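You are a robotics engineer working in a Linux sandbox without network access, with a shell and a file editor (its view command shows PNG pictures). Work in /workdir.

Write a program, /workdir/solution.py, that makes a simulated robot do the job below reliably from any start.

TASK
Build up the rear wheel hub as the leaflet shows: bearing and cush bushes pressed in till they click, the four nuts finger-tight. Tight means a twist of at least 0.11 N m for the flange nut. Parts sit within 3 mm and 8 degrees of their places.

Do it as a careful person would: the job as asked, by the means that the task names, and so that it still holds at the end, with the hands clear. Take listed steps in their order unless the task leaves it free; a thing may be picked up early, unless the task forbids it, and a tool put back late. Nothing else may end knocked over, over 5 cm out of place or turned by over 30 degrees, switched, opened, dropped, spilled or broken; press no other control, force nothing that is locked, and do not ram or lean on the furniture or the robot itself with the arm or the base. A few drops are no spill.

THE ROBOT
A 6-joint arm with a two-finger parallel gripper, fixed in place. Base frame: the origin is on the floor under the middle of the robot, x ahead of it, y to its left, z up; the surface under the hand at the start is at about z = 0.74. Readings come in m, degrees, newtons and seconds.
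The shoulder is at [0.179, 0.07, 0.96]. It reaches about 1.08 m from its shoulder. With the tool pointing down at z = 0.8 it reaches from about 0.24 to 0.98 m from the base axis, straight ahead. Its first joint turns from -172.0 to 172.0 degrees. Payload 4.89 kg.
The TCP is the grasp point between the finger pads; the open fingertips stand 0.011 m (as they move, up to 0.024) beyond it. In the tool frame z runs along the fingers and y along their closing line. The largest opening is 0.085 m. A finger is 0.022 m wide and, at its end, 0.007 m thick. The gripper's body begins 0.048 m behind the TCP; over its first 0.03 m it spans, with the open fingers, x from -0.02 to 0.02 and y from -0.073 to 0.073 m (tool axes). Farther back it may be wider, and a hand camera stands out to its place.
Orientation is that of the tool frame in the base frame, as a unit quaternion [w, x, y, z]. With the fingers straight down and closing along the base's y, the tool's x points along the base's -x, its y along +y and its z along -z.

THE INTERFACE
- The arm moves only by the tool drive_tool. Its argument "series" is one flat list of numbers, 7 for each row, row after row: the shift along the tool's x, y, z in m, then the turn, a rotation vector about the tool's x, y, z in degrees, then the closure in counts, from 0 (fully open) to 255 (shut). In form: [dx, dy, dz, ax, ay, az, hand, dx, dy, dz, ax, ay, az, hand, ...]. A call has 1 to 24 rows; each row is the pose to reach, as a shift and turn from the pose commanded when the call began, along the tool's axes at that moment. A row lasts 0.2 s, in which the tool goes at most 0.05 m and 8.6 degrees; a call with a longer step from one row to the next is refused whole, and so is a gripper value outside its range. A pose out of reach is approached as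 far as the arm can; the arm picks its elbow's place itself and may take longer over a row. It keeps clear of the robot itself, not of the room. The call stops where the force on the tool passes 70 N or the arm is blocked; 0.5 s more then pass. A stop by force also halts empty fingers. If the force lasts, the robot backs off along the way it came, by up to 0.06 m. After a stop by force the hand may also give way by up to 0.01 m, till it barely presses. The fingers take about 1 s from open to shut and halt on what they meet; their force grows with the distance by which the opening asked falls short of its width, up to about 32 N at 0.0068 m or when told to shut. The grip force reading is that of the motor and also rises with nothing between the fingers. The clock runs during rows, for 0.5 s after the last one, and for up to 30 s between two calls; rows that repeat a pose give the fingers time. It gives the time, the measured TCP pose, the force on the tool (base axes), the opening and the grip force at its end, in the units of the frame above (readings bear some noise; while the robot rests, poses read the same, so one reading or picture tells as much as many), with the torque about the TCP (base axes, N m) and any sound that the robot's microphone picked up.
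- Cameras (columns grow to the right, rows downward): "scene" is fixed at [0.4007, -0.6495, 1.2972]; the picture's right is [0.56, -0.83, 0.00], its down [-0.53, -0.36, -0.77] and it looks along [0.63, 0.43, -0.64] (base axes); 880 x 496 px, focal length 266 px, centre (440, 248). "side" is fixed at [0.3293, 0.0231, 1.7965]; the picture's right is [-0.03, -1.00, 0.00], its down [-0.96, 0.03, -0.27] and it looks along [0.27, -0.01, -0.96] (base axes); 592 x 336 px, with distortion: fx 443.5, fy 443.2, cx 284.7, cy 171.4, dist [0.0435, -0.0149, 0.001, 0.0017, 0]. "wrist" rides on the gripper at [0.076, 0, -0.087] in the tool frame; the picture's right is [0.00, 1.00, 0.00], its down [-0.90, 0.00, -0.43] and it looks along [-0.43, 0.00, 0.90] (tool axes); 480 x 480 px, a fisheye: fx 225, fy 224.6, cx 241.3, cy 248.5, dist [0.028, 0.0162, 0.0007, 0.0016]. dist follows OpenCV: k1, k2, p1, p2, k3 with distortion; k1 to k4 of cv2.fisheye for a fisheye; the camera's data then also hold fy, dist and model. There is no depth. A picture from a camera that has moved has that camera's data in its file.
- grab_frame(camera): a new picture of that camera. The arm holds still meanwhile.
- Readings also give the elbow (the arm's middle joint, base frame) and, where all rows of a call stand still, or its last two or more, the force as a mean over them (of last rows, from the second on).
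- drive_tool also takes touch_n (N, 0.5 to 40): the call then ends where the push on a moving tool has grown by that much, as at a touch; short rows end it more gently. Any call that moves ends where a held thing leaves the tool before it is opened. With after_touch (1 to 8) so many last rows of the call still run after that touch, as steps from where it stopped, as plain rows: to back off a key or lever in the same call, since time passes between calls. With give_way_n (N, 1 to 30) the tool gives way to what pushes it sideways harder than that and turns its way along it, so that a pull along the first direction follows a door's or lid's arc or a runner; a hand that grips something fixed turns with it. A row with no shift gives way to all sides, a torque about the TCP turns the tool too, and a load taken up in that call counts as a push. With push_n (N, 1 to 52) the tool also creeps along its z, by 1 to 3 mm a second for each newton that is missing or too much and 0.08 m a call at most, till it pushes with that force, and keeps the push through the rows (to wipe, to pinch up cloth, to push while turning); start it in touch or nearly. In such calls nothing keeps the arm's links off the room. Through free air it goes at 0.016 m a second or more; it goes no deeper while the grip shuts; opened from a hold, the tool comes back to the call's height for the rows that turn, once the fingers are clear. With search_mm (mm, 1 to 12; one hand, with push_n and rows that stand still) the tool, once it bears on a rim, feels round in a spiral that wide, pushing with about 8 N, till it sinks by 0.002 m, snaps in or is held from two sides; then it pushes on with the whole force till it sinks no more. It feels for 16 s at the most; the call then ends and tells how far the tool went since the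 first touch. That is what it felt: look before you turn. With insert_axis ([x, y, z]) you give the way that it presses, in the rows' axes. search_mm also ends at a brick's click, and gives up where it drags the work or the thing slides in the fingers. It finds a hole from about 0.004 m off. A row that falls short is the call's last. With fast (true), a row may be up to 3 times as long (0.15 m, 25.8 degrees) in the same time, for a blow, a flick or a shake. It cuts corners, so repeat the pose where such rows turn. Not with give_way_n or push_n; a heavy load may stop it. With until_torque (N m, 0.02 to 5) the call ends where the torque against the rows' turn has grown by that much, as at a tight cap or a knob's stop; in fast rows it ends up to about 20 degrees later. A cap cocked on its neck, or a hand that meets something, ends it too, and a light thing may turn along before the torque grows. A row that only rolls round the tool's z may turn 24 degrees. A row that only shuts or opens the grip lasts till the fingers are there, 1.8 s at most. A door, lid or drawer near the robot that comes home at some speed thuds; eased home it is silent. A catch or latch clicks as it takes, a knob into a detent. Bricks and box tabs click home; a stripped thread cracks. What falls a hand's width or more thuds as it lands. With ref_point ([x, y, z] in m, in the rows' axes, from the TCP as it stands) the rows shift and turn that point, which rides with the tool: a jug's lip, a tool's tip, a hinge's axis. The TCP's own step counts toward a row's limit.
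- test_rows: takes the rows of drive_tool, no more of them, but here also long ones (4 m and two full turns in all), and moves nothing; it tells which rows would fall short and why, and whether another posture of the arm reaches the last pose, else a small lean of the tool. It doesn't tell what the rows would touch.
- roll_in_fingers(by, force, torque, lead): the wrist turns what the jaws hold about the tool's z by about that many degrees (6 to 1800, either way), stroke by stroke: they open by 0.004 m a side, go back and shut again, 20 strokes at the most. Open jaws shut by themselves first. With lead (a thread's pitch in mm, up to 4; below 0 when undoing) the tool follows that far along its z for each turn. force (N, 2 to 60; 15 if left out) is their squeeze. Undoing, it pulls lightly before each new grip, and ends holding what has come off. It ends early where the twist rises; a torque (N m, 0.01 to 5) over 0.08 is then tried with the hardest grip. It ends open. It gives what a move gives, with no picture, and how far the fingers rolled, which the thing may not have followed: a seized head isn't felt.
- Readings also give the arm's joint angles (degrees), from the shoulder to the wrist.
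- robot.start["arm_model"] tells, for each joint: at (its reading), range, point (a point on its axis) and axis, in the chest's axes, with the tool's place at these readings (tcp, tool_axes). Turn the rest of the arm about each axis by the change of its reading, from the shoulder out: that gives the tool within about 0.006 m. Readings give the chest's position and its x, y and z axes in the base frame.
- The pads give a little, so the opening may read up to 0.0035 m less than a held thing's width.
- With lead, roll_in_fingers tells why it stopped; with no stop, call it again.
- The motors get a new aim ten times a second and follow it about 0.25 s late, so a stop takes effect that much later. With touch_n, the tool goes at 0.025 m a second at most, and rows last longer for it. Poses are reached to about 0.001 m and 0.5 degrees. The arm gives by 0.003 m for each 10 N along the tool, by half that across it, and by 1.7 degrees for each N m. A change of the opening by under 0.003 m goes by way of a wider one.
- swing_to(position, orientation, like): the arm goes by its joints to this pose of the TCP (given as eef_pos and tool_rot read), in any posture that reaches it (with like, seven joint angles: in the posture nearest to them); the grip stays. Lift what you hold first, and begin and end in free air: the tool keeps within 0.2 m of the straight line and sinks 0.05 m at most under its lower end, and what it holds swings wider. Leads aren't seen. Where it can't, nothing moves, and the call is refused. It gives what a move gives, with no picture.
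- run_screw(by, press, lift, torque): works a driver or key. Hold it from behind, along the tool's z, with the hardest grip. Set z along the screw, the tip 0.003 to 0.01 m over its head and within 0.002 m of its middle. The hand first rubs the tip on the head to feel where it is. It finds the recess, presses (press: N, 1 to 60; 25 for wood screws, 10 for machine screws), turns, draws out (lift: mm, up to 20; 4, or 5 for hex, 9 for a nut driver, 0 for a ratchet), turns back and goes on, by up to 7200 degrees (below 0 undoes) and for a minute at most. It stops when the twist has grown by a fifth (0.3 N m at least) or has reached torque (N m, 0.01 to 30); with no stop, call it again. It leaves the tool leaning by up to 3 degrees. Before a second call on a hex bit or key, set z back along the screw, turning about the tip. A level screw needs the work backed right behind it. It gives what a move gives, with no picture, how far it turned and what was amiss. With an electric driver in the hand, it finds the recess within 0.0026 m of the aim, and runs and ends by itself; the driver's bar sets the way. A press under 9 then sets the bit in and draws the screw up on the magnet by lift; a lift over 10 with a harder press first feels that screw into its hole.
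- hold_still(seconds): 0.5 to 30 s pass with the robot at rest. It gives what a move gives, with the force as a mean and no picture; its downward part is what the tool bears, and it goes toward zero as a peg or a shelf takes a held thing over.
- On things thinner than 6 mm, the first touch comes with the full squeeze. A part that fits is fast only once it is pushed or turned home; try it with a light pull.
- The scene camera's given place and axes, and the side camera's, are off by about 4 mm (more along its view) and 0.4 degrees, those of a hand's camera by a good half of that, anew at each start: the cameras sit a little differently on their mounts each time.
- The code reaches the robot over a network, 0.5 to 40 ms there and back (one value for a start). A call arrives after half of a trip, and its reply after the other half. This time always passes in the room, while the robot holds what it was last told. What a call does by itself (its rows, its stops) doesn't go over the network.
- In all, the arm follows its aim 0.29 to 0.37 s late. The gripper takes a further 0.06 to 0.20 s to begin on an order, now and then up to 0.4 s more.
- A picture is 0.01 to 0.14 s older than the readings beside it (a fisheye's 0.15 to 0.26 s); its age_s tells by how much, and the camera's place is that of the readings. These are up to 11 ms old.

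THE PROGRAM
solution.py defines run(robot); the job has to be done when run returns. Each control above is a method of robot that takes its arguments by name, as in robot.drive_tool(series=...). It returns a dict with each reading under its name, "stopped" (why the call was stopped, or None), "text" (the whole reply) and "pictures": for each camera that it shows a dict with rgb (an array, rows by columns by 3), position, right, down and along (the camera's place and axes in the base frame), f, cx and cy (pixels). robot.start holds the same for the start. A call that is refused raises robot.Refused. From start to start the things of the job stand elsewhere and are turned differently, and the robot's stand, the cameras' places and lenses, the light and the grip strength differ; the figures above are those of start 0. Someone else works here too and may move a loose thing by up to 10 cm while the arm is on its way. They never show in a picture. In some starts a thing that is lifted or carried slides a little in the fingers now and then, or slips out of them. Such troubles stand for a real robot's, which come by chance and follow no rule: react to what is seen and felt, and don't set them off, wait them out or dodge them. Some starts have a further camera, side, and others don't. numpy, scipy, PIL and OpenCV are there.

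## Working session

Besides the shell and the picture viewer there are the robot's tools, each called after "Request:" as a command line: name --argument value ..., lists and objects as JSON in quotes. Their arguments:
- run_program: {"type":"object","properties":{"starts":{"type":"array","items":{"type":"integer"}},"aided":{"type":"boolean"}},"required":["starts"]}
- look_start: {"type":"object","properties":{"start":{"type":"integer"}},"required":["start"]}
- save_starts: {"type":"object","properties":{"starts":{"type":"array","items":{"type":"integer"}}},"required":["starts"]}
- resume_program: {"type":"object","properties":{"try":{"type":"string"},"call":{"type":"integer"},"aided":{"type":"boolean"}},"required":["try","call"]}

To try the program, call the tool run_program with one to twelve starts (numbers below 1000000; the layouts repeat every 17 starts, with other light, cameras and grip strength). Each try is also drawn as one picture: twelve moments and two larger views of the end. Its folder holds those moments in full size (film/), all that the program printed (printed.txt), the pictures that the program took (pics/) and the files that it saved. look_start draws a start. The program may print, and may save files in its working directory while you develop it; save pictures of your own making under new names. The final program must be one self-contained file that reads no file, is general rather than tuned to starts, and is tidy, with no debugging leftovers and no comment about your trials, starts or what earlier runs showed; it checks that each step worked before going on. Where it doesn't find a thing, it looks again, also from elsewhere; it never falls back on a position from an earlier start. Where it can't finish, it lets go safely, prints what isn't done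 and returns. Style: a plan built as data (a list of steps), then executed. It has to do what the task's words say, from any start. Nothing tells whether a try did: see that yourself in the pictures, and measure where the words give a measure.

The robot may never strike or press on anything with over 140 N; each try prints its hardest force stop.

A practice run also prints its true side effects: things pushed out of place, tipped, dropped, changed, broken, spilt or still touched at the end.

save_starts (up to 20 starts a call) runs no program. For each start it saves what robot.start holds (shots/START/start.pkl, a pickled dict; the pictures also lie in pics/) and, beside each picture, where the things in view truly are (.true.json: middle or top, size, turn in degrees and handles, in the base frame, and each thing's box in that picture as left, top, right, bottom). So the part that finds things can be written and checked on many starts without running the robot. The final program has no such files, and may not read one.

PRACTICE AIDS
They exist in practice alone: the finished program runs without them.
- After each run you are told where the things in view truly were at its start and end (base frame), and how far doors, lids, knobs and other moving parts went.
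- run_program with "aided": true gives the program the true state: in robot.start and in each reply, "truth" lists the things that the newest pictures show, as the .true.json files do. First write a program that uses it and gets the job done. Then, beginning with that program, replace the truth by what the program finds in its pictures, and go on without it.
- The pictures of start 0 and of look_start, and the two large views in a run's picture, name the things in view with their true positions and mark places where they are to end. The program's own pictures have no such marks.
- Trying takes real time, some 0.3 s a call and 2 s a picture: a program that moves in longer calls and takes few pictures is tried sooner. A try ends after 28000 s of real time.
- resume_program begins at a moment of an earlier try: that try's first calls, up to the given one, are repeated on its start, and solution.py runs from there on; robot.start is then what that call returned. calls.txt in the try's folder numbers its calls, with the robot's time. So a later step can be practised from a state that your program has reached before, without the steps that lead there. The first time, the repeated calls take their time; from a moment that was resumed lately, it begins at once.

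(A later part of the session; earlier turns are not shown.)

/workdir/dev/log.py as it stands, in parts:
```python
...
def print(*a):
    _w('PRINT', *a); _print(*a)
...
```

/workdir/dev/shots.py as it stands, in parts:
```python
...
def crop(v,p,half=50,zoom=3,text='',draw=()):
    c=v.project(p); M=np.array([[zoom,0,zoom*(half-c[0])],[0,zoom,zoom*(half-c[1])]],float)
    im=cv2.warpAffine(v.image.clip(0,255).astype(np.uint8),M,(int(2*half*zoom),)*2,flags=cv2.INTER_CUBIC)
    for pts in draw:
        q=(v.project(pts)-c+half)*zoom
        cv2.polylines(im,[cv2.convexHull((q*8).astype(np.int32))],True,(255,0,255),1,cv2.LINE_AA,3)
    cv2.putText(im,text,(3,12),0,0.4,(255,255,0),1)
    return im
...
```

Request:
run_program --starts '[152,153,154,155,156,157,158,159,160,161,162,163]'

```text
start 152: the program ran to its end; ended at 1246 s after 635 calls; force stops 0; side effects: none; picture: runs/059_start152/film.png
truly, at the start (base frame, m): distance tube middle [0.63, 0.297, 0.762], turned -113.0 degrees; sprocket carrier middle [0.799, 0.335, 0.761], turned 161.0 degrees; bright drive sprocket middle [0.249, 0.52, 0.757], turned -18.0 degrees; axle collar middle [0.559, 0.271, 0.75], turned 174.0 degrees; wheel bearing middle [0.578, 0.346, 0.746], turned 106.0 degrees; cush bush middle [0.664, 0.128, 0.752], turned -107.0 degrees; cush bush middle [0.661, 0.424, 0.752], turned -53.0 degrees; cush bush middle [0.476, 0.237, 0.752], turned -18.0 degrees; cush bush middle [0.662, 0.364, 0.752], turned 145.0 degrees; flange nut middle [0.353, 0.392, 0.746], turned 101.0 degrees; flange nut middle [0.483, 0.633, 0.746], turned -75.0 degrees; flange nut middle [0.63, 0.46, 0.746], turned 37.0 degrees; flange nut middle [0.542, 0.541, 0.746], turned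 -132.0 degrees; blue-ringed bright gear middle [0.788, 0.131, 0.748], turned -45.0 degrees
truly, at the end (base frame, m): distance tube middle [0.48, 0.453, 0.793], turned 173.0 degrees; sprocket carrier middle [0.481, 0.452, 0.833], turned 135.0 degrees; bright drive sprocket middle [0.481, 0.452, 0.841], turned -45.0 degrees; axle collar middle [0.481, 0.453, 0.852], turned 109.0 degrees; wheel bearing middle [0.481, 0.453, 0.822], turned 44.0 degrees; cush bush middle [0.507, 0.426, 0.818], turned -175.0 degrees; cush bush middle [0.507, 0.479, 0.818], turned -123.0 degrees; cush bush middle [0.455, 0.479, 0.818], turned -79.0 degrees; cush bush middle [0.455, 0.426, 0.818], turned 75.0 degrees; flange nut middle [0.481, 0.409, 0.85], turned 57.0 degrees; flange nut middle [0.524, 0.452, 0.85], turned -91.0 degrees; flange nut middle [0.438, 0.452, 0.85], turned 3.0 degrees; flange nut middle [0.481, 0.495, 0.85], turned 117.0 degrees; sprocket board middle [0.249, 0.52, 0.747], turned -18.0 degrees; hub leaflet middle [0.632, 0.69, 0.873], turned -40.0 degrees

start 153: the program ran to its end; ended at 1579 s after 662 calls; force stops 0; side effects: rh carrier on the floor; picture: runs/059_start153/film.png
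truly, at the start (base frame, m): distance tube middle [0.573, 0.119, 0.762], turned 179.0 degrees; sprocket carrier middle [0.508, -0.167, 0.761], turned 142.0 degrees; bright drive sprocket middle [0.653, 0.28, 0.757], turned -101.0 degrees; axle collar middle [0.8, 0.02, 0.75], turned -29.0 degrees; wheel bearing middle [0.532, -0.003, 0.746], turned 23.0 degrees; cush bush middle [0.632, -0.287, 0.752], turned 141.0 degrees; cush bush middle [0.639, -0.094, 0.752], turned -60.0 degrees; cush bush middle [0.538, -0.29, 0.752], turned 73.0 degrees; cush bush middle [0.687, -0.324, 0.752], turned 177.0 degrees; flange nut middle [0.796, 0.222, 0.746], turned 138.0 degrees; flange nut middle [0.824, 0.332, 0.746], turned 76.0 degrees; flange nut middle [0.854, 0.273, 0.746], turned -118.0 degrees; flange nut middle [0.719, -0.157, 0.746], turned -147.0 degrees; sprocket board middle [0.653, 0.28, 0.747], turned -101.0 degrees
truly, at the end (base frame, m): distance tube middle [0.66, 0.031, 0.793], turned 90.0 degrees; sprocket carrier middle [0.683, 0.714, 0.021], turned -140.0 degrees; bright drive sprocket middle [0.653, 0.28, 0.757], turned -101.0 degrees; axle collar middle [0.8, 0.02, 0.75], turned -29.0 degrees; wheel bearing middle [0.66, 0.03, 0.822], turned 16.0 degrees; cush bush middle [0.66, 0.067, 0.818], turned 76.0 degrees; cush bush middle [0.697, 0.03, 0.818], turned -125.0 degrees; cush bush middle [0.623, 0.03, 0.818], turned 15.0 degrees; cush bush middle [0.66, -0.007, 0.818], turned -98.0 degrees; flange nut middle [0.796, 0.222, 0.746], turned 138.0 degrees; flange nut middle [0.824, 0.332, 0.746], turned 76.0 degrees; flange nut middle [0.854, 0.273, 0.746], turned -118.0 degrees; flange nut middle [0.719, -0.157, 0.746], turned -147.0 degrees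; sprocket board middle [0.653, 0.28, 0.747], turned -101.0 degrees; hub leaflet middle [0.941, 0.03, 0.873], turned -90.0 degrees
cush bush 3: it does not go in
cush bush 4: the cush bush is not where it was seen
sprocket carrier: the arm was stopped: stopped in row 13: the held thing left the tool; the commanded pose is now the measured one
While freeing the hand: the sprocket carrier has slipped out of the fingers
sprocket carrier: no sprocket carrier is to be seen
sprocket carrier: no sprocket carrier is to be seen
sprocket carrier: no sprocket carrier is to be seen
sprocket carrier: no sprocket carrier is to be seen
sprocket carrier: no sprocket carrier is to be seen
sprocket carrier: no sprocket carrier is to be seen
sprocket carrier: no sprocket carrier is to be seen
sprocket carrier: no sprocket carrier is to be seen
sprocket carrier: no sprocket carrier is to be seen
sprocket carrier: no sprocket carrier is to be seen
sprocket carrier: no sprocket carrier is to be seen
sprocket carrier: no sprocket carrier is to be seen
sprocket carrier: no sprocket carrier is to be seen
Stopped at sprocket carrier: too many tries have failed. Not done: sprocket carrier, sprocket, flange nut 1, flange nut 2, flange nut 3, flange nut 4, bushes home under the nuts, axle collar, bushes home at the end.

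start 154: the program ran to its end; ended at 1164 s after 610 calls; force stops 0; side effects: none; picture: runs/059_start154/film.png
truly, at the start (base frame, m): distance tube middle [0.345, -0.835, 0.762], turned -142.0 degrees; sprocket carrier middle [0.39, -0.728, 0.761], turned -157.0 degrees; bright drive sprocket middle [0.546, -0.267, 0.757], turned -147.0 degrees; axle collar middle [0.593, -0.592, 0.75], turned 72.0 degrees; wheel bearing middle [0.626, -0.554, 0.746], turned -49.0 degrees; cush bush middle [0.232, -0.407, 0.752], turned -166.0 degrees; cush bush middle [0.261, -0.569, 0.752], turned -154.0 degrees; cush bush middle [0.347, -0.605, 0.752], turned 66.0 degrees; cush bush middle [0.336, -0.509, 0.752], turned -43.0 degrees; flange nut middle [0.778, -0.259, 0.746], turned -86.0 degrees; flange nut middle [0.608, -0.463, 0.746], turned -24.0 degrees; flange nut middle [0.366, -0.43, 0.746], turned -46.0 degrees; flange nut middle [0.658, -0.42, 0.746], turned -58.0 degrees; sprocket board middle [0.546, -0.267, 0.747], turned -147.0 degrees
truly, at the end (base frame, m): distance tube middle [0.488, -0.516, 0.793], turned 152.0 degrees; sprocket carrier middle [0.488, -0.516, 0.833], turned -136.0 degrees; bright drive sprocket middle [0.488, -0.516, 0.841], turned -136.0 degrees; axle collar middle [0.488, -0.517, 0.852], turned 109.0 degrees; wheel bearing middle [0.488, -0.516, 0.822], turned -105.0 degrees; cush bush middle [0.514, -0.49, 0.818], turned 136.0 degrees; cush bush middle [0.462, -0.542, 0.818], turned 136.0 degrees; cush bush middle [0.462, -0.49, 0.818], turned 2.0 degrees; cush bush middle [0.514, -0.542, 0.818], turned -108.0 degrees; flange nut middle [0.487, -0.559, 0.85], turned -70.0 degrees; flange nut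 middle [0.445, -0.516, 0.85], turned 33.0 degrees; flange nut middle [0.531, -0.517, 0.85], turned -117.0 degrees; flange nut middle [0.488, -0.473, 0.85], turned -149.0 degrees; sprocket board middle [0.546, -0.267, 0.747], turned -147.0 degrees; hub leaflet middle [0.666, -0.731, 0.873], turned -135.0 degrees

start 155: the program ran to its end; ended at 1183 s after 614 calls; force stops 0; side effects: none; picture: runs/059_start155/film.png
truly, at the start (base frame, m): distance tube middle [0.774, -0.214, 0.762], turned -150.0 degrees; sprocket carrier middle [0.885, -0.234, 0.761], turned -69.0 degrees; bright drive sprocket middle [0.708, 0.207, 0.757], turned -62.0 degrees; axle collar middle [0.749, -0.154, 0.75], turned 135.0 degrees; wheel bearing middle [0.94, -0.112, 0.746], turned 96.0 degrees; cush bush middle [0.644, -0.233, 0.752], turned -23.0 degrees; cush bush middle [0.951, -0.043, 0.752], turned -23.0 degrees; cush bush middle [0.658, 0.028, 0.752], turned 4.0 degrees; cush bush middle [0.808, -0.388, 0.752], turned 90.0 degrees; flange nut middle [0.908, 0.079, 0.746], turned -124.0 degrees; flange nut middle [0.868, 0.257, 0.746], turned 140.0 degrees; flange nut middle [0.904, 0.131, 0.746], turned 63.0 degrees; flange nut middle [0.865, 0.203, 0.746], turned 39.0 degrees
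truly, at the end (base frame, m): distance tube middle [0.81, -0.02, 0.793], turned 149.0 degrees; sprocket carrier middle [0.81, -0.02, 0.833], turned -91.0 degrees; bright drive sprocket middle [0.81, -0.02, 0.841], turned -91.0 degrees; axle collar middle [0.81, -0.02, 0.852], turned 71.0 degrees; wheel bearing middle [0.81, -0.02, 0.822], turned 101.0 degrees; cush bush middle [0.773, -0.02, 0.818], turned -86.0 degrees; cush bush middle [0.847, -0.02, 0.818], turned -35.0 degrees; cush bush middle [0.81, 0.017, 0.818], turned -58.0 degrees; cush bush middle [0.81, -0.057, 0.818], turned 24.0 degrees; flange nut middle [0.841, 0.01, 0.85], turned 136.0 degrees; flange nut middle [0.84, -0.051, 0.85], turned 72.0 degrees; flange nut middle [0.779, -0.05, 0.85], turned 57.0 degrees; flange nut middle [0.78, 0.011, 0.85], turned -43.0 degrees; sprocket board middle [0.708, 0.207, 0.747], turned -62.0 degrees; hub leaflet middle [1.091, -0.02, 0.873], turned -90.0 degrees

start 156: the program ran to its end; ended at 1275 s after 659 calls; force stops 0; side effects: none; picture: runs/059_start156/film.png
truly, at the start (base frame, m): distance tube middle [0.437, -0.33, 0.762], turned 15.0 degrees; sprocket carrier middle [0.427, -0.629, 0.761], turned -111.0 degrees; bright drive sprocket middle [0.661, -0.298, 0.757], turned -136.0 degrees; axle collar middle [0.284, -0.554, 0.75], turned -64.0 degrees; wheel bearing middle [0.391, -0.418, 0.746], turned -87.0 degrees; cush bush middle [0.387, -0.311, 0.752], turned -8.0 degrees; cush bush middle [0.308, -0.728, 0.752], turned 7.0 degrees; cush bush middle [0.59, -0.565, 0.752], turned -142.0 degrees; cush bush middle [0.22, -0.433, 0.752], turned 138.0 degrees; flange nut middle [0.889, -0.432, 0.746],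 turned 147.0 degrees; flange nut middle [0.921, -0.308, 0.746], turned 25.0 degrees; flange nut middle [0.66, -0.486, 0.746], turned -21.0 degrees; flange nut middle [0.543, -0.341, 0.746], turned 56.0 degrees; sprocket board middle [0.661, -0.298, 0.747], turned -136.0 degrees; indicator bulb middle [0.785, 0.028, 0.762], turned -135.0 degrees; indicator lens middle [0.866, -0.018, 0.765], turned -135.0 degrees
truly, at the end (base frame, m): distance tube middle [0.524, -0.482, 0.793], turned -75.0 degrees; sprocket carrier middle [0.523, -0.481, 0.833], turned -136.0 degrees; bright drive sprocket middle [0.524, -0.481, 0.841], turned 134.0 degrees; axle collar middle [0.523, -0.481, 0.852], turned -130.0 degrees; wheel bearing middle [0.523, -0.481, 0.822], turned -148.0 degrees; cush bush middle [0.549, -0.455, 0.818], turned -76.0 degrees; cush bush middle [0.497, -0.507, 0.818], turned -56.0 degrees; cush bush middle [0.549, -0.507, 0.818], turned -139.0 degrees; cush bush middle [0.497, -0.455, 0.818], turned 76.0 degrees; flange nut middle [0.524, -0.438, 0.85], turned 135.0 degrees; flange nut middle [0.523, -0.524, 0.85], turned -74.0 degrees; flange nut middle [0.566, -0.481, 0.85], turned -33.0 degrees; flange nut middle [0.48, -0.48, 0.85], turned 156.0 degrees; sprocket board middle [0.661, -0.298, 0.747], turned -136.0 degrees; hub leaflet middle [0.738, -0.668, 0.873], turned -137.0 degrees

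start 157: the program ran to its end; ended at 1150 s after 604 calls; force stops 0; side effects: none; picture: runs/059_start157/film.png
truly, at the start (base frame, m): distance tube middle [0.28, -0.616, 0.762], turned -9.0 degrees; sprocket carrier middle [0.238, -0.731, 0.761], turned -110.0 degrees; bright drive sprocket middle [0.545, -0.441, 0.757], turned -127.0 degrees; axle collar middle [0.029, -0.604, 0.75], turned -44.0 degrees; wheel bearing middle [0.126, -0.824, 0.746], turned -142.0 degrees; cush bush middle [0.338, -0.684, 0.752], turned -79.0 degrees; cush bush middle [0.29, -0.847, 0.752], turned -152.0 degrees; cush bush middle [0.487, -0.703, 0.752], turned 100.0 degrees; cush bush middle [0.163, -0.632, 0.752], turned -5.0 degrees; flange nut middle [0.801, -0.502, 0.746], turned 8.0 degrees; flange nut middle [0.72, -0.395, 0.746], turned -142.0 degrees; flange nut middle [0.295, -0.535, 0.746], turned -178.0 degrees; flange nut middle [0.427, -0.726, 0.746], turned -58.0 degrees; red-ringed bright gear middle [-0.025, -0.887, 0.748], turned -135.0 degrees; yellow-ringed dark gear middle [-0.081, -0.944, 0.748], turned -135.0 degrees; blue-ringed dark gear middle [0.039, -0.951, 0.748], turned -135.0 degrees
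truly, at the end (base frame, m): distance tube middle [0.417, -0.587, 0.793], turned -74.0 degrees; sprocket carrier middle [0.417, -0.587, 0.833], turned -135.0 degrees; bright drive sprocket middle [0.417, -0.586, 0.841], turned -135.0 degrees; axle collar middle [0.418, -0.587, 0.852], turned -109.0 degrees; wheel bearing middle [0.417, -0.587, 0.822], turned 151.0 degrees; cush bush middle [0.443, -0.561, 0.818], turned -150.0 degrees; cush bush middle [0.391, -0.613, 0.818], turned 139.0 degrees; cush bush middle [0.443, -0.613, 0.818], turned 100.0 degrees; cush bush middle [0.391, -0.561, 0.818], turned -63.0 degrees; flange nut middle [0.418, -0.544, 0.85], turned -66.0 degrees; flange nut middle [0.417, -0.63, 0.85], turned 151.0 degrees; flange nut middle [0.46, -0.587, 0.85], turned -175.0 degrees; flange nut middle [0.374, -0.586, 0.85], turned -87.0 degrees; sprocket board middle [0.545, -0.441, 0.747], turned -127.0 degrees; hub leaflet middle [0.648, -0.732, 0.873], turned -133.0 degrees

start 158: the program ran to its end; ended at 1505 s after 723 calls; force stops 0; side effects: none; picture: runs/059_start158/film.png
truly, at the start (base frame, m): distance tube middle [0.523, -0.625, 0.762], turned -41.0 degrees; sprocket carrier middle [0.363, -0.562, 0.761], turned -38.0 degrees; bright drive sprocket middle [0.723, -0.327, 0.757], turned -132.0 degrees; axle collar middle [0.189, -0.639, 0.75], turned -82.0 degrees; wheel bearing middle [0.376, -0.708, 0.746], turned 55.0 degrees; cush bush middle [0.41, -0.379, 0.752], turned -94.0 degrees; cush bush middle [0.581, -0.283, 0.752], turned 121.0 degrees; cush bush middle [0.324, -0.295, 0.752], turned 110.0 degrees; cush bush middle [0.284, -0.637, 0.752], turned -81.0 degrees; flange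 nut middle [0.698, -0.492, 0.746], turned 126.0 degrees; flange nut middle [0.461, -0.315, 0.746], turned 37.0 degrees; flange nut middle [0.453, -0.504, 0.746], turned 46.0 degrees; flange nut middle [0.449, -0.417, 0.746], turned -40.0 degrees; sprocket board middle [0.723, -0.327, 0.747], turned -132.0 degrees
truly, at the end (base frame, m): distance tube middle [0.559, -0.446, 0.793], turned -105.0 degrees; sprocket carrier middle [0.559, -0.446, 0.833], turned -46.0 degrees; bright drive sprocket middle [0.559, -0.445, 0.841], turned -135.0 degrees; axle collar middle [0.559, -0.446, 0.852], turned 1.0 degrees; wheel bearing middle [0.559, -0.445, 0.822], turned -11.0 degrees; cush bush middle [0.585, -0.472, 0.818], turned -152.0 degrees; cush bush middle [0.532, -0.419, 0.818], turned 62.0 degrees; cush bush middle [0.585, -0.419, 0.818], turned 47.0 degrees; cush bush middle [0.532, -0.472, 0.818], turned -12.0 degrees; flange nut middle [0.558, -0.489, 0.85], turned 129.0 degrees; flange nut middle [0.559, -0.403, 0.85], turned -37.0 degrees; flange nut middle [0.516, -0.445, 0.85], turned -33.0 degrees; flange nut middle [0.602, -0.446, 0.85], turned -120.0 degrees; sprocket board middle [0.723, -0.327, 0.747], turned -132.0 degrees; hub leaflet middle [0.768, -0.641, 0.873], turned -135.0 degrees
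cush bush 4: the cush bush is not where it was seen
axle collar: the axle collar has slipped out of the fingers
axle collar: the arm was stopped: it fell short

start 159: the program ran to its end; ended at 1236 s after 630 calls; force stops 0; side effects: none; picture: runs/059_start159/film.png
truly, at the start (base frame, m): distance tube middle [0.43, -0.427, 0.762], turned 36.0 degrees; sprocket carrier middle [0.362, -0.779, 0.761], turned -141.0 degrees; bright drive sprocket middle [0.544, -0.345, 0.757], turned -140.0 degrees; axle collar middle [0.566, -0.61, 0.75], turned -116.0 degrees; wheel bearing middle [0.231, -0.597, 0.746], turned 56.0 degrees; cush bush middle [0.465, -0.741, 0.752], turned -173.0 degrees; cush bush middle [0.099, -0.557, 0.752], turned -157.0 degrees; cush bush middle [0.247, -0.43, 0.752], turned 98.0 degrees; cush bush middle [0.337, -0.633, 0.752], turned 172.0 degrees; flange nut middle [0.741, -0.361, 0.746], turned -142.0 degrees; flange nut middle [0.58, -0.482, 0.746], turned -129.0 degrees; flange nut middle [0.555, -0.654, 0.746], turned 48.0 degrees; flange nut middle [0.341, -0.408, 0.746], turned 137.0 degrees; red-ringed bright gear middle [0.011, -0.852, 0.748], turned -135.0 degrees; blue-ringed bright gear middle [0.131, -0.859, 0.748], turned -135.0 degrees
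truly, at the end (base frame, m): distance tube middle [0.453, -0.552, 0.793], turned 103.0 degrees; sprocket carrier middle [0.453, -0.552, 0.833], turned -136.0 degrees; bright drive sprocket middle [0.453, -0.551, 0.841], turned -136.0 degrees; axle collar middle [0.452, -0.552, 0.852], turned 1.0 degrees; wheel bearing middle [0.453, -0.552, 0.822], turned -12.0 degrees; cush bush middle [0.479, -0.525, 0.818], turned 122.0 degrees; cush bush middle [0.426, -0.578, 0.818], turned -64.0 degrees; cush bush middle [0.479, -0.578, 0.818], turned 36.0 degrees; cush bush middle [0.426, -0.525, 0.818], turned 105.0 degrees; flange nut middle [0.452, -0.595, 0.85], turned 152.0 degrees; flange nut middle [0.453, -0.509, 0.85], turned -170.0 degrees; flange nut middle [0.496, -0.552, 0.85], turned -10.0 degrees; flange nut middle [0.41, -0.551, 0.85], turned 60.0 degrees; sprocket board middle [0.544, -0.345, 0.747], turned -140.0 degrees; hub leaflet middle [0.719, -0.676, 0.873], turned -134.0 degrees
cush bush 4: the cush bush is not where it was seen

start 160: the program ran to its end; ended at 2051 s after 928 calls; force stops 0; side effects: none; picture: runs/059_start160/film.png
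truly, at the start (base frame, m): distance tube middle [0.365, -0.484, 0.762], turned 122.0 degrees; sprocket carrier middle [0.368, -0.754, 0.761], turned -144.0 degrees; bright drive sprocket middle [0.562, -0.356, 0.757], turned -126.0 degrees; axle collar middle [0.518, -0.666, 0.75], turned -165.0 degrees; wheel bearing middle [0.564, -0.59, 0.746], turned -36.0 degrees; cush bush middle [0.409, -0.414, 0.752], turned -28.0 degrees; cush bush middle [0.249, -0.842, 0.752], turned -161.0 degrees; cush bush middle [0.241, -0.777, 0.752], turned -122.0 degrees; cush bush middle [0.195, -0.85, 0.752], turned -114.0 degrees; flange nut middle [0.791, -0.347, 0.746], turned 40.0 degrees; flange nut middle [0.683, -0.51, 0.746], turned 46.0 degrees; flange nut middle [0.691, -0.28, 0.746], turned -52.0 degrees; flange nut middle [0.724, -0.335, 0.746], turned 14.0 degrees
truly, at the end (base frame, m): distance tube middle [0.453, -0.551, 0.793], turned -85.0 degrees; sprocket carrier middle [0.453, -0.552, 0.833], turned -136.0 degrees; bright drive sprocket middle [0.453, -0.552, 0.841], turned -136.0 degrees; axle collar middle [0.453, -0.552, 0.852], turned -63.0 degrees; wheel bearing middle [0.453, -0.552, 0.822], turned -36.0 degrees; cush bush middle [0.479, -0.578, 0.818], turned -90.0 degrees; cush bush middle [0.426, -0.525, 0.818], turned 136.0 degrees; cush bush middle [0.479, -0.525, 0.818], turned 175.0 degrees; cush bush middle [0.426, -0.578, 0.818], turned -179.0 degrees; flange nut middle [0.452, -0.595, 0.85], turned 87.0 degrees; flange nut middle [0.496, -0.552, 0.85], turned 0.0 degrees; flange nut middle [0.453, -0.509, 0.85], turned -6.0 degrees; flange nut middle [0.41, -0.551, 0.85], turned 56.0 degrees; sprocket board middle [0.562, -0.356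, 0.747], turned -126.0 degrees; hub leaflet middle [0.707, -0.7, 0.873], turned -137.0 degrees
sprocket: the sprocket has slid in the fingers
flange nut 4: the flange nut has slid in the fingers
axle collar: the arm was stopped: stopped in row 8: the held thing left the tool; the commanded pose is now the measured one
While freeing the hand: the axle collar has slipped out of the fingers
axle collar: the axle collar is not where it was seen
axle collar: the axle collar is not where it was seen
axle collar: the flange nut is not where it was seen
axle collar: the axle collar is not where it was seen
axle collar: the axle collar is not where it was seen
axle collar: the axle collar is not where it was seen
axle collar: the axle collar is not where it was seen
axle collar: the axle collar is not where it was seen

start 161: the program ran to its end; ended at 1319 s after 666 calls; force stops 0; side effects: none; picture: runs/059_start161/film.png
truly, at the start (base frame, m): distance tube middle [0.574, -0.674, 0.762], turned 161.0 degrees; sprocket carrier middle [0.428, -0.77, 0.761], turned -134.0 degrees; bright drive sprocket middle [0.638, -0.397, 0.757], turned -128.0 degrees; axle collar middle [0.408, -0.597, 0.75], turned -29.0 degrees; wheel bearing middle [0.395, -0.661, 0.746], turned 54.0 degrees; cush bush middle [0.23, -0.67, 0.752], turned -70.0 degrees; cush bush middle [0.296, -0.66, 0.752], turned -142.0 degrees; cush bush middle [0.302, -0.801, 0.752], turned 12.0 degrees; cush bush middle [0.313, -0.542, 0.752], turned -14.0 degrees; flange nut middle [0.757, -0.481, 0.746], turned 103.0 degrees; flange nut middle [0.495, -0.657, 0.746], turned -175.0 degrees; flange nut middle [0.663, -0.588, 0.746], turned 31.0 degrees; flange nut middle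 [0.771, -0.321, 0.746], turned -32.0 degrees; sprocket board middle [0.638, -0.397, 0.747], turned -128.0 degrees
truly, at the end (base frame, m): distance tube middle [0.524, -0.552, 0.793], turned 92.0 degrees; sprocket carrier middle [0.523, -0.552, 0.833], turned -135.0 degrees; bright drive sprocket middle [0.523, -0.552, 0.841], turned -135.0 degrees; axle collar middle [0.524, -0.552, 0.852], turned -178.0 degrees; wheel bearing middle [0.523, -0.552, 0.822], turned 59.0 degrees; cush bush middle [0.497, -0.525, 0.818], turned -135.0 degrees; cush bush middle [0.549, -0.525, 0.818], turned 156.0 degrees; cush bush middle [0.497, -0.578, 0.818], turned -53.0 degrees; cush bush middle [0.549, -0.578, 0.818], turned 75.0 degrees; flange nut middle [0.523, -0.509, 0.85], turned 90.0 degrees; flange nut middle [0.566, -0.552, 0.85], turned 168.0 degrees; flange nut middle [0.48, -0.552, 0.85], turned 31.0 degrees; flange nut middle [0.523, -0.595, 0.85], turned -104.0 degrees; sprocket board middle [0.638, -0.397, 0.747], turned -128.0 degrees; hub leaflet middle [0.703, -0.753, 0.873], turned -131.0 degrees
cush bush 1: the cush bush is not where it was seen

start 162: the program ran to its end; ended at 1465 s after 750 calls; force stops 0; side effects: none; picture: runs/059_start162/film.png
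truly, at the start (base frame, m): distance tube middle [0.479, -0.356, 0.762], turned -106.0 degrees; sprocket carrier middle [0.736, -0.247, 0.761], turned -93.0 degrees; bright drive sprocket middle [0.545, 0.137, 0.757], turned -93.0 degrees; axle collar middle [0.808, -0.155, 0.75], turned -175.0 degrees; wheel bearing middle [0.503, -0.014, 0.746], turned 63.0 degrees; cush bush middle [0.589, -0.486, 0.752], turned 138.0 degrees; cush bush middle [0.642, -0.24, 0.752], turned 47.0 degrees; cush bush middle [0.678, -0.394, 0.752], turned -19.0 degrees; cush bush middle [0.815, -0.396, 0.752], turned -71.0 degrees; flange nut middle [0.716, 0.055, 0.746], turned -89.0 degrees; flange nut middle [0.807, -0.065, 0.746], turned 110.0 degrees; flange nut middle [0.7, 0.137, 0.746], turned -87.0 degrees; flange nut middle [0.5, -0.207, 0.746], turned 51.0 degrees; sprocket board middle [0.545, 0.137, 0.747], turned -93.0 degrees
truly, at the end (base frame, m): distance tube middle [0.66, -0.07, 0.793], turned -159.0 degrees; sprocket carrier middle [0.66, -0.07, 0.833], turned -90.0 degrees; bright drive sprocket middle [0.659, -0.07, 0.841], turned 179.0 degrees; axle collar middle [0.66, -0.07, 0.852], turned -169.0 degrees; wheel bearing middle [0.66, -0.07, 0.822], turned -5.0 degrees; cush bush middle [0.66, -0.107, 0.818], turned -161.0 degrees; cush bush middle [0.697, -0.07, 0.818], turned 50.0 degrees; cush bush middle [0.66, -0.033, 0.818], turned -76.0 degrees; cush bush middle [0.623, -0.07, 0.818], turned -135.0 degrees; flange nut middle [0.629, -0.1, 0.85], turned -41.0 degrees; flange nut middle [0.69, -0.04, 0.85], turned 14.0 degrees; flange nut middle [0.69, -0.101, 0.85], turned -105.0 degrees; flange nut middle [0.63, -0.04, 0.85], turned 134.0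 degrees; sprocket board middle [0.545, 0.137, 0.747], turned -93.0 degrees; hub leaflet middle [0.935, -0.083, 0.873], turned -90.0 degrees
cush bush 4: the cush bush is not where it was seen
sprocket carrier: it does not go in
sprocket carrier: it does not go in
flange nut 3: the arm was stopped: stopped in row 14: the held thing left the tool; the commanded pose is now the measured one
While freeing the hand: the flange nut has slipped out of the fingers

start 163: the program ran to its end; ended at 1194 s after 623 calls; force stops 0; side effects: none; picture: runs/059_start163/film.png
truly, at the start (base frame, m): distance tube middle [0.519, -0.534, 0.762], turned 45.0 degrees; sprocket carrier middle [0.358, -0.861, 0.761], turned -120.0 degrees; bright drive sprocket middle [0.662, -0.496, 0.757], turned -135.0 degrees; axle collar middle [0.108, -0.867, 0.75], turned -174.0 degrees; wheel bearing middle [0.241, -0.736, 0.746], turned 20.0 degrees; cush bush middle [0.469, -0.787, 0.752], turned -83.0 degrees; cush bush middle [0.253, -0.65, 0.752], turned 136.0 degrees; cush bush middle [0.4, -0.503, 0.752], turned -43.0 degrees; cush bush middle [0.335, -0.701, 0.752], turned -165.0 degrees; flange nut middle [0.596, -0.668, 0.746], turned -128.0 degrees; flange nut middle [0.57, -0.713, 0.746], turned 29.0 degrees; flange nut middle [0.745, -0.585, 0.746], turned -107.0 degrees; flange nut middle [0.802, -0.655, 0.746], turned 100.0 degrees
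truly, at the end (base frame, m): distance tube middle [0.452, -0.622, 0.793], turned -33.0 degrees; sprocket carrier middle [0.452, -0.622, 0.833], turned -46.0 degrees; bright drive sprocket middle [0.453, -0.622, 0.841], turned -136.0 degrees; axle collar middle [0.453, -0.622, 0.852], turned 123.0 degrees; wheel bearing middle [0.453, -0.622, 0.822], turned -46.0 degrees; cush bush middle [0.479, -0.596, 0.818], turned -130.0 degrees; cush bush middle [0.426, -0.648, 0.818], turned 66.0 degrees; cush bush middle [0.479, -0.648, 0.818], turned -46.0 degrees; cush bush middle [0.426, -0.596, 0.818], turned 130.0 degrees; flange nut middle [0.409, -0.622, 0.85], turned -126.0 degrees; flange nut middle [0.495, -0.623, 0.85], turned 32.0 degrees; flange nut middle [0.452, -0.665, 0.85], turned 150.0 degrees; flange nut middle [0.453, -0.579, 0.85], turned -30.0 degrees; sprocket board middle [0.662, -0.496, 0.747], turned -135.0 degrees; hub leaflet middle [0.633, -0.843, 0.873], turned -136.0 degrees
```

View /workdir/runs/059_start153/film.png

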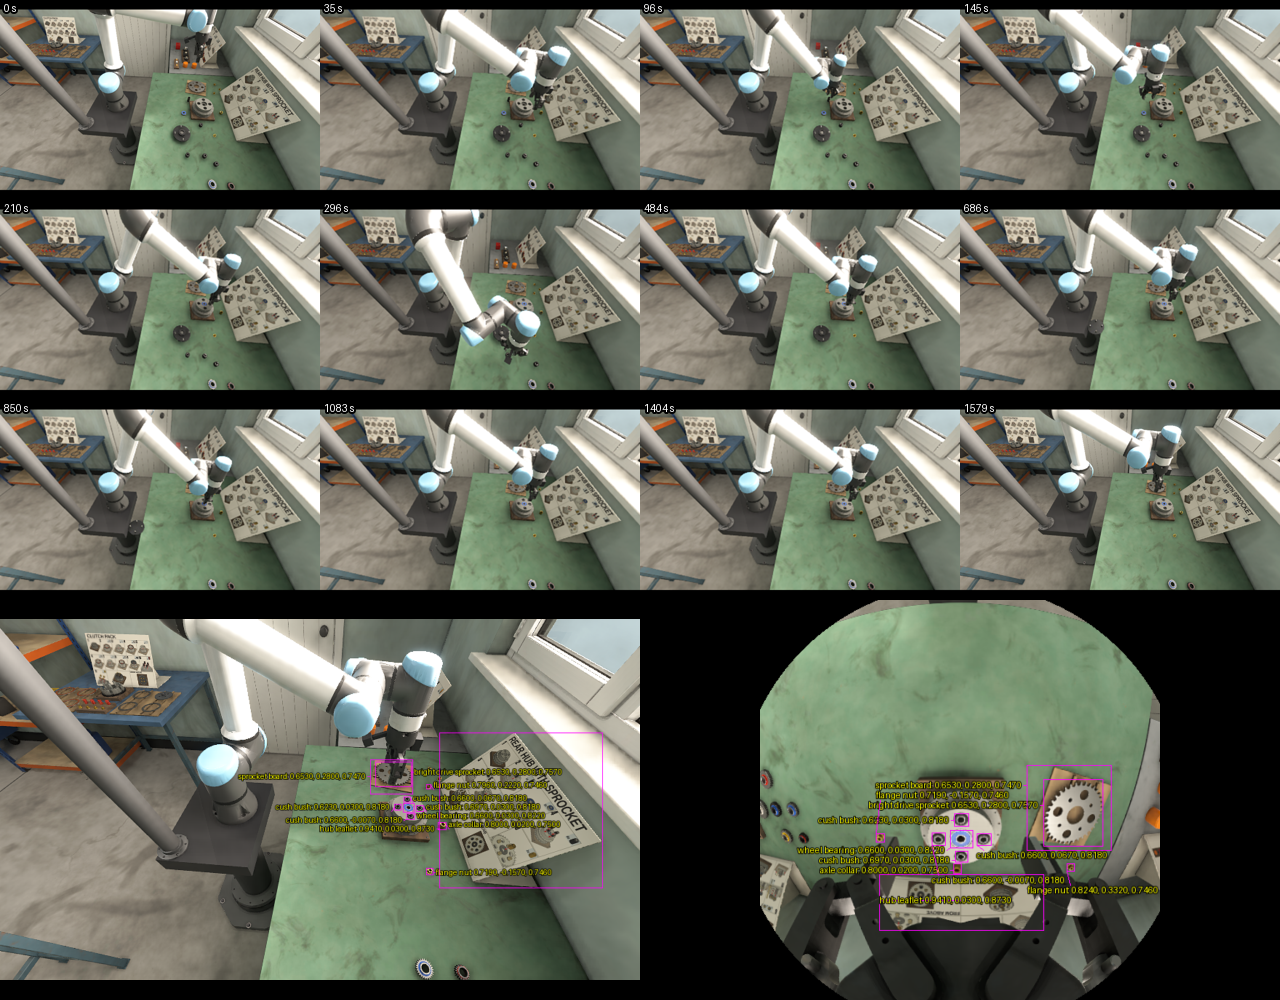

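```bash
cd /workdir; ls runs/059_start153/pics | wc -l; ls runs/059_start153/pics | sed -n 1,400p | tr '\n' ' ' | cut -c1-3000; echo; grep -h DROP runs/0[345]*/log.txt | sed 's/  */ /g' | sort | head -120
```

```text
456
000_scene.json 000_scene.png 000_side.json 000_side.png 000_wrist.json 000_wrist.png 004_wrist.json 004_wrist.png 007_wrist.json 007_wrist.png 009_wrist.json 009_wrist.png 012_wrist.json 012_wrist.png 015_wrist.json 015_wrist.png 020_wrist.json 020_wrist.png 022_wrist.json 022_wrist.png 025_wrist.json 025_wrist.png 027_wrist.json 027_wrist.png 030_wrist.json 030_wrist.png 032_wrist.json 032_wrist.png 035_wrist.json 035_wrist.png 037_wrist.json 037_wrist.png 039_wrist.json 039_wrist.png 042_wrist.json 042_wrist.png 044_wrist.json 044_wrist.png 047_wrist.json 047_wrist.png 049_wrist.json 049_wrist.png 052_wrist.json 052_wrist.png 054_wrist.json 054_wrist.png 057_wrist.json 057_wrist.png 060_wrist.json 060_wrist.png 062_wrist.json 062_wrist.png 065_wrist.json 065_wrist.png 067_wrist.json 067_wrist.png 070_wrist.json 070_wrist.png 072_wrist.json 072_wrist.png 081_wrist.json 081_wrist.png 093_wrist.json 093_wrist.png 096_wrist.json 096_wrist.png 098_wrist.json 098_wrist.png 100_wrist.json 100_wrist.png 104_wrist.json 104_wrist.png 106_wrist.json 106_wrist.png 115_wrist.json 115_wrist.png 126_wrist.json 126_wrist.png 128_wrist.json 128_wrist.png 131_wrist.json 131_wrist.png 133_wrist.json 133_wrist.png 135_wrist.json 135_wrist.png 138_wrist.json 138_wrist.png 146_wrist.json 146_wrist.png 157_wrist.json 157_wrist.png 159_wrist.json 159_wrist.png 161_wrist.json 161_wrist.png 164_wrist.json 164_wrist.png 166_wrist.json 166_wrist.png 168_wrist.json 168_wrist.png 176_wrist.json 176_wrist.png 187_wrist.json 187_wrist.png 190_wrist.json 190_wrist.png 192_wrist.json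 192_wrist.png 194_wrist.json 194_wrist.png 196_wrist.json 196_wrist.png 199_wrist.json 199_wrist.png 206_wrist.json 206_wrist.png 213_wrist.json 213_wrist.png 219_wrist.json 219_wrist.png 232_wrist.json 232_wrist.png 235_wrist.json 235_wrist.png 242_wrist.json 242_wrist.png 255_wrist.json 255_wrist.png 257_wrist.json 257_wrist.png 259_wrist.json 259_wrist.png 262_wrist.json 262_wrist.png 264_wrist.json 264_wrist.png 266_wrist.json 266_wrist.png 270_wrist.json 270_wrist.png 273_wrist.json 273_wrist.png 275_wrist.json 275_wrist.png 277_wrist.json 277_wrist.png 279_wrist.json 279_wrist.png 281_wrist.json 281_wrist.png 283_wrist.json 283_wrist.png 286_wrist.json 286_wrist.png 288_wrist.json 288_wrist.png 295_wrist.json 295_wrist.png 306_wrist.json 306_wrist.png 308_wrist.json 308_wrist.png 311_wrist.json 311_wrist.png 313_wrist.json 313_wrist.png 315_wrist.json 315_wrist.png 328_wrist.json 328_wrist.png 330_wrist.json 330_wrist.png 332_wrist.json 332_wrist.png 334_wrist.json 334_wrist.png 336_wrist.json 336_wrist.png 338_wrist.json 338_wrist.png 340_wrist.json 340_wrist.png 342_wrist.json 342_wrist.png 344_wrist.json 344_wrist.png 346_wrist.json 346_wrist.png 349_wrist.json 349_wrist.png 359_wrist.json 359_wrist.png 361_wrist.json 361_wrist.png 363_wrist.json 363_wrist.png 365_wrist.json 365_wrist.png 367_wrist.json 367_wrist.png 369_wrist.json 369_wrist.png 372_wrist.json 372_wrist.png 374_wrist.json 

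 DROP None offsets [-185.8, 3.9] height 27.0
 DROP None offsets [-33.5, -9.3] height 136.7
 DROP None offsets [-5.1, -42.7] height 139.4
 DROP None offsets [-5.2, 52.2] height 144.0
 DROP None offsets [16.9, 11.2] height 149.2
 DROP None offsets [29.7, 170.1] height 46.4
 DROP axle collar offsets [-1.6, 0.1] height 156.6
 DROP axle collar offsets [-1.7, 2.0] height 191.5
 DROP axle collar offsets [-11.1, -37.0] height 190.8
 DROP axle collar offsets [-119.7, -219.1] height 190.1
 DROP axle collar offsets [-154.1, 22.7] height 188.9
 DROP axle collar offsets [-17.9, -164.5] height 190.6
 DROP axle collar offsets [-36.9, -2.7] height 190.8
 DROP axle collar offsets [-60.2, -132.4] height 147.7
 DROP axle collar offsets [-9.3, -98.5] height 192.3
 DROP axle collar offsets [128.7, 21.5] height 191.3
 DROP axle collar offsets [68.6, -24.4] height 188.2
 DROP bearing offsets [-1.1, 0.2] height 159.2
 DROP bearing offsets [-13.6, -168.9] height 58.0
 DROP bearing offsets [-140.6, -18.6] height 192.2
 DROP bearing offsets [-185.5, -91.1] height 59.2
 DROP bearing offsets [-223.3, -28.4] height 190.5
 DROP bearing offsets [-237.1, -55.1] height 58.7
 DROP bearing offsets [-53.3, -178.1] height 190.2
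 DROP bearing offsets [0.1, 0.8] height 126.9
 DROP bearing offsets [0.8, -20.7] height 190.9
 DROP bearing offsets [107.0, 51.2] height 136.6
 DROP bearing offsets [2.4, 0.0] height 159.8
 DROP bearing offsets [79.7, 113.6] height 189.2
 DROP cush bush offsets [-0.3, -142.5] height 189.8
 DROP cush bush offsets [-0.3, -36.0] height 190.0
 DROP cush bush offsets [-0.3, -36.8] height 135.1
 DROP cush bush offsets [-0.3, 35.7] height 189.6
 DROP cush bush offsets [-1.8, -112.0] height 190.6
 DROP cush bush offsets [-135.4, -166.8] height 190.7
 DROP cush bush offsets [-136.3, -88.9] height 190.2
 DROP cush bush offsets [-14.7, -22.4] height 189.8
 DROP cush bush offsets [-151.0, 0.3] height 190.3
 DROP cush bush offsets [-158.7, -152.7] height 148.6
 DROP cush bush offsets [-18.2, -171.0] height 190.7
 DROP cush bush offsets [-259.9, -104.1] height 189.8
 DROP cush bush offsets [-3.6, -116.9] height 190.3
 DROP cush bush offsets [-33.1, 0.9] height 188.9
 DROP cush bush offsets [-33.8, 1.0] height 161.2
 DROP cush bush offsets [-36.5, 1.8] height 188.3
 DROP cush bush offsets [-37.3, 1.3] height 190.5
 DROP cush bush offsets [-37.6, -0.2] height 163.9
 DROP cush bush offsets [-37.7, -1.4] height 136.0
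 DROP cush bush offsets [-37.8, -164.2] height 190.8
 DROP cush bush offsets [-38.4, -1.4] height 162.5
 DROP cush bush offsets [-38.4, 0.8] height 135.6
 DROP cush bush offsets [-4.2, -68.7] height 191.4
 DROP cush bush offsets [-4.7, -72.3] height 191.3
 DROP cush bush offsets [-62.7, -51.9] height 192.0
 DROP cush bush offsets [-63.8, 2.1] height 193.0
 DROP cush bush offsets [0.4, -37.6] height 190.6
 DROP cush bush offsets [1.2, 38.0] height 135.1
 DROP cush bush offsets [34.9, -0.0] height 163.1
 DROP cush bush offsets [35.4, -1.0] height 135.4
 DROP cush bush offsets [35.5, -0.3] height 136.3
 DROP cush bush offsets [36.4, -0.8] height 162.5
 DROP cush bush offsets [36.4, -1.3] height 137.9
 DROP cush bush offsets [36.5, -1.9] height 134.5
 DROP cush bush offsets [36.7, 0.6] height 189.6
 DROP cush bush offsets [36.9, 0.1] height 136.4
 DROP cush bush offsets [37.7, -0.2] height 136.4
 DROP cush bush offsets [38.3, 0.5] height 135.1
 DROP cush bush offsets [38.9, 0.4] height 189.8
 DROP cush bush offsets [62.4, -59.9] height 190.8
 DROP distance tube offsets [-0.5, 0.3] height 190.6
 DROP distance tube offsets [-0.7, -0.3] height 143.6
 DROP distance tube offsets [-0.9, 0.9] height 167.2
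 DROP distance tube offsets [-1.0, -1.6] height 189.8
 DROP distance tube offsets [-1.9, 0.3] height 189.7
 DROP distance tube offsets [-113.9, 56.0] height 186.7
 DROP distance tube offsets [-140.6, 67.6] height 189.2
 DROP distance tube offsets [-33.2, -178.2] height 189.5
 DROP distance tube offsets [0.3, -0.2] height 143.6
 DROP distance tube offsets [0.5, -0.1] height 190.8
 DROP distance tube offsets [123.2, -34.0] height 190.4
 DROP distance tube offsets [23.0, -33.9] height 190.9
 DROP flange nut offsets [-0.1, -192.1] height 86.6
 DROP flange nut offsets [-1.4, 94.2] height 189.3
 DROP flange nut offsets [-105.0, 23.7] height 187.3
 DROP flange nut offsets [-127.0, 12.8] height 190.2
 DROP flange nut offsets [-15.8, 63.4] height 189.9
 DROP flange nut offsets [-182.5, -18.0] height 190.4
 DROP flange nut offsets [-184.6, -16.2] height 52.8
 DROP flange nut offsets [-190.1, 0.0] height 59.9
 DROP flange nut offsets [-192.0, -0.9] height 51.6
 DROP flange nut offsets [-192.0, 1.9] height 68.0
 DROP flange nut offsets [-209.9, -1.0] height 56.6
 DROP flange nut offsets [-24.2, -69.5] height 189.4
 DROP flange nut offsets [-29.6, -31.0] height 189.9
 DROP flange nut offsets [-30.0, -27.8] height 192.3
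 DROP flange nut offsets [-31.1, 29.5] height 191.2
 DROP flange nut offsets [-31.2, -30.0] height 189.1
 DROP flange nut offsets [-32.4, 29.8] height 190.1
 DROP flange nut offsets [-33.1, -29.7] height 155.0
 DROP flange nut offsets [-33.2, 31.2] height 158.7
 DROP flange nut offsets [-67.7, 16.8] height 188.3
 DROP flange nut offsets [-8.5, -192.0] height 190.2
 DROP flange nut offsets [10.0, 40.4] height 186.6
 DROP flange nut offsets [100.6, 93.5] height 144.8
 DROP flange nut offsets [125.1, 305.1] height 189.5
 DROP flange nut offsets [176.0, 233.0] height 189.1
 DROP flange nut offsets [22.6, 261.9] height 189.6
 DROP flange nut offsets [28.8, -29.7] height 191.2
 DROP flange nut offsets [30.1, 28.0] height 191.1
 DROP flange nut offsets [30.3, 28.9] height 154.3
 DROP flange nut offsets [30.3, 30.2] height 154.2
 DROP flange nut offsets [30.4, -30.3] height 155.6
 DROP flange nut offsets [30.6, -29.8] height 189.2
 DROP flange nut offsets [31.0, 31.0] height 156.4
 DROP flange nut offsets [31.2, -30.2] height 191.0
 DROP flange nut offsets [31.2, 28.0] height 190.4
 DROP flange nut offsets [31.3, 30.1] height 191.8
 DROP flange nut offsets [33.1, -17.4] height 188.9
 DROP flange nut offsets [33.9, -31.3] height 194.5
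 DROP flange nut offsets [34.3, 10.1] height 189.3
```

```bash
cd /workdir; ls runs/059_start153/film; sed -n 284,312p runs/059_start153/calls.txt | tr '\n' ';'; python3 - <<'EOF'
from PIL import Image
import glob
f = sorted(glob.glob('runs/059_start153/film/*'))
ims = [Image.open(x) for x in f]
print([i.size for i in ims])
W = Image.new('RGB', (1400, 1000))
for k, i in enumerate((6, 7, 8)):
    im = ims[i]; w, h = im.size
    W.paste(im.crop((int(w*.25), int(h*.4), int(w*.75), int(h*.9))).resize((700, 400)), (700*(k%2), 400*(k//2)))
W.paste(Image.open('runs/059_start153/pics/306_wrist.png'), (700, 400))
W.save('v/a.png')
EOF
```

```text
00_0s.png
01_35s.png
02_96s.png
03_145s.png
04_210s.png
05_296s.png
06_484s.png
07_686s.png
08_850s.png
09_1083s.png
10_1404s.png
11_1579s.png
284 537.4 s drive_tool;285 541.9 s drive_tool;286 541.9 s grab_frame;287 544.8 s drive_tool;288 544.9 s grab_frame;289 547.8 s drive_tool;290 547.8 s grab_frame;291 550.7 s drive_tool;292 550.8 s grab_frame;293 554.3 s drive_tool;294 554.3 s grab_frame;295 557.5 s drive_tool;296 557.5 s grab_frame;297 560.0 s drive_tool;298 560.0 s grab_frame;299 563.1 s drive_tool;300 563.2 s grab_frame;301 566.3 s drive_tool;302 566.3 s grab_frame;303 568.9 s drive_tool;304 568.9 s grab_frame;305 573.0 s drive_tool;306 573.1 s grab_frame;307 605.5 s drive_tool;308 606.5 s drive_tool;309 607.4 s drive_tool;310 612.9 s drive_tool;311 614.1 s drive_tool;312 615.4 s drive_tool;[(640, 400), (640, 400), (640, 400), (640, 400), (640, 400), (640, 400), (640, 400), (640, 400), (640, 400), (640, 400), (640, 400), (640, 400)]
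```

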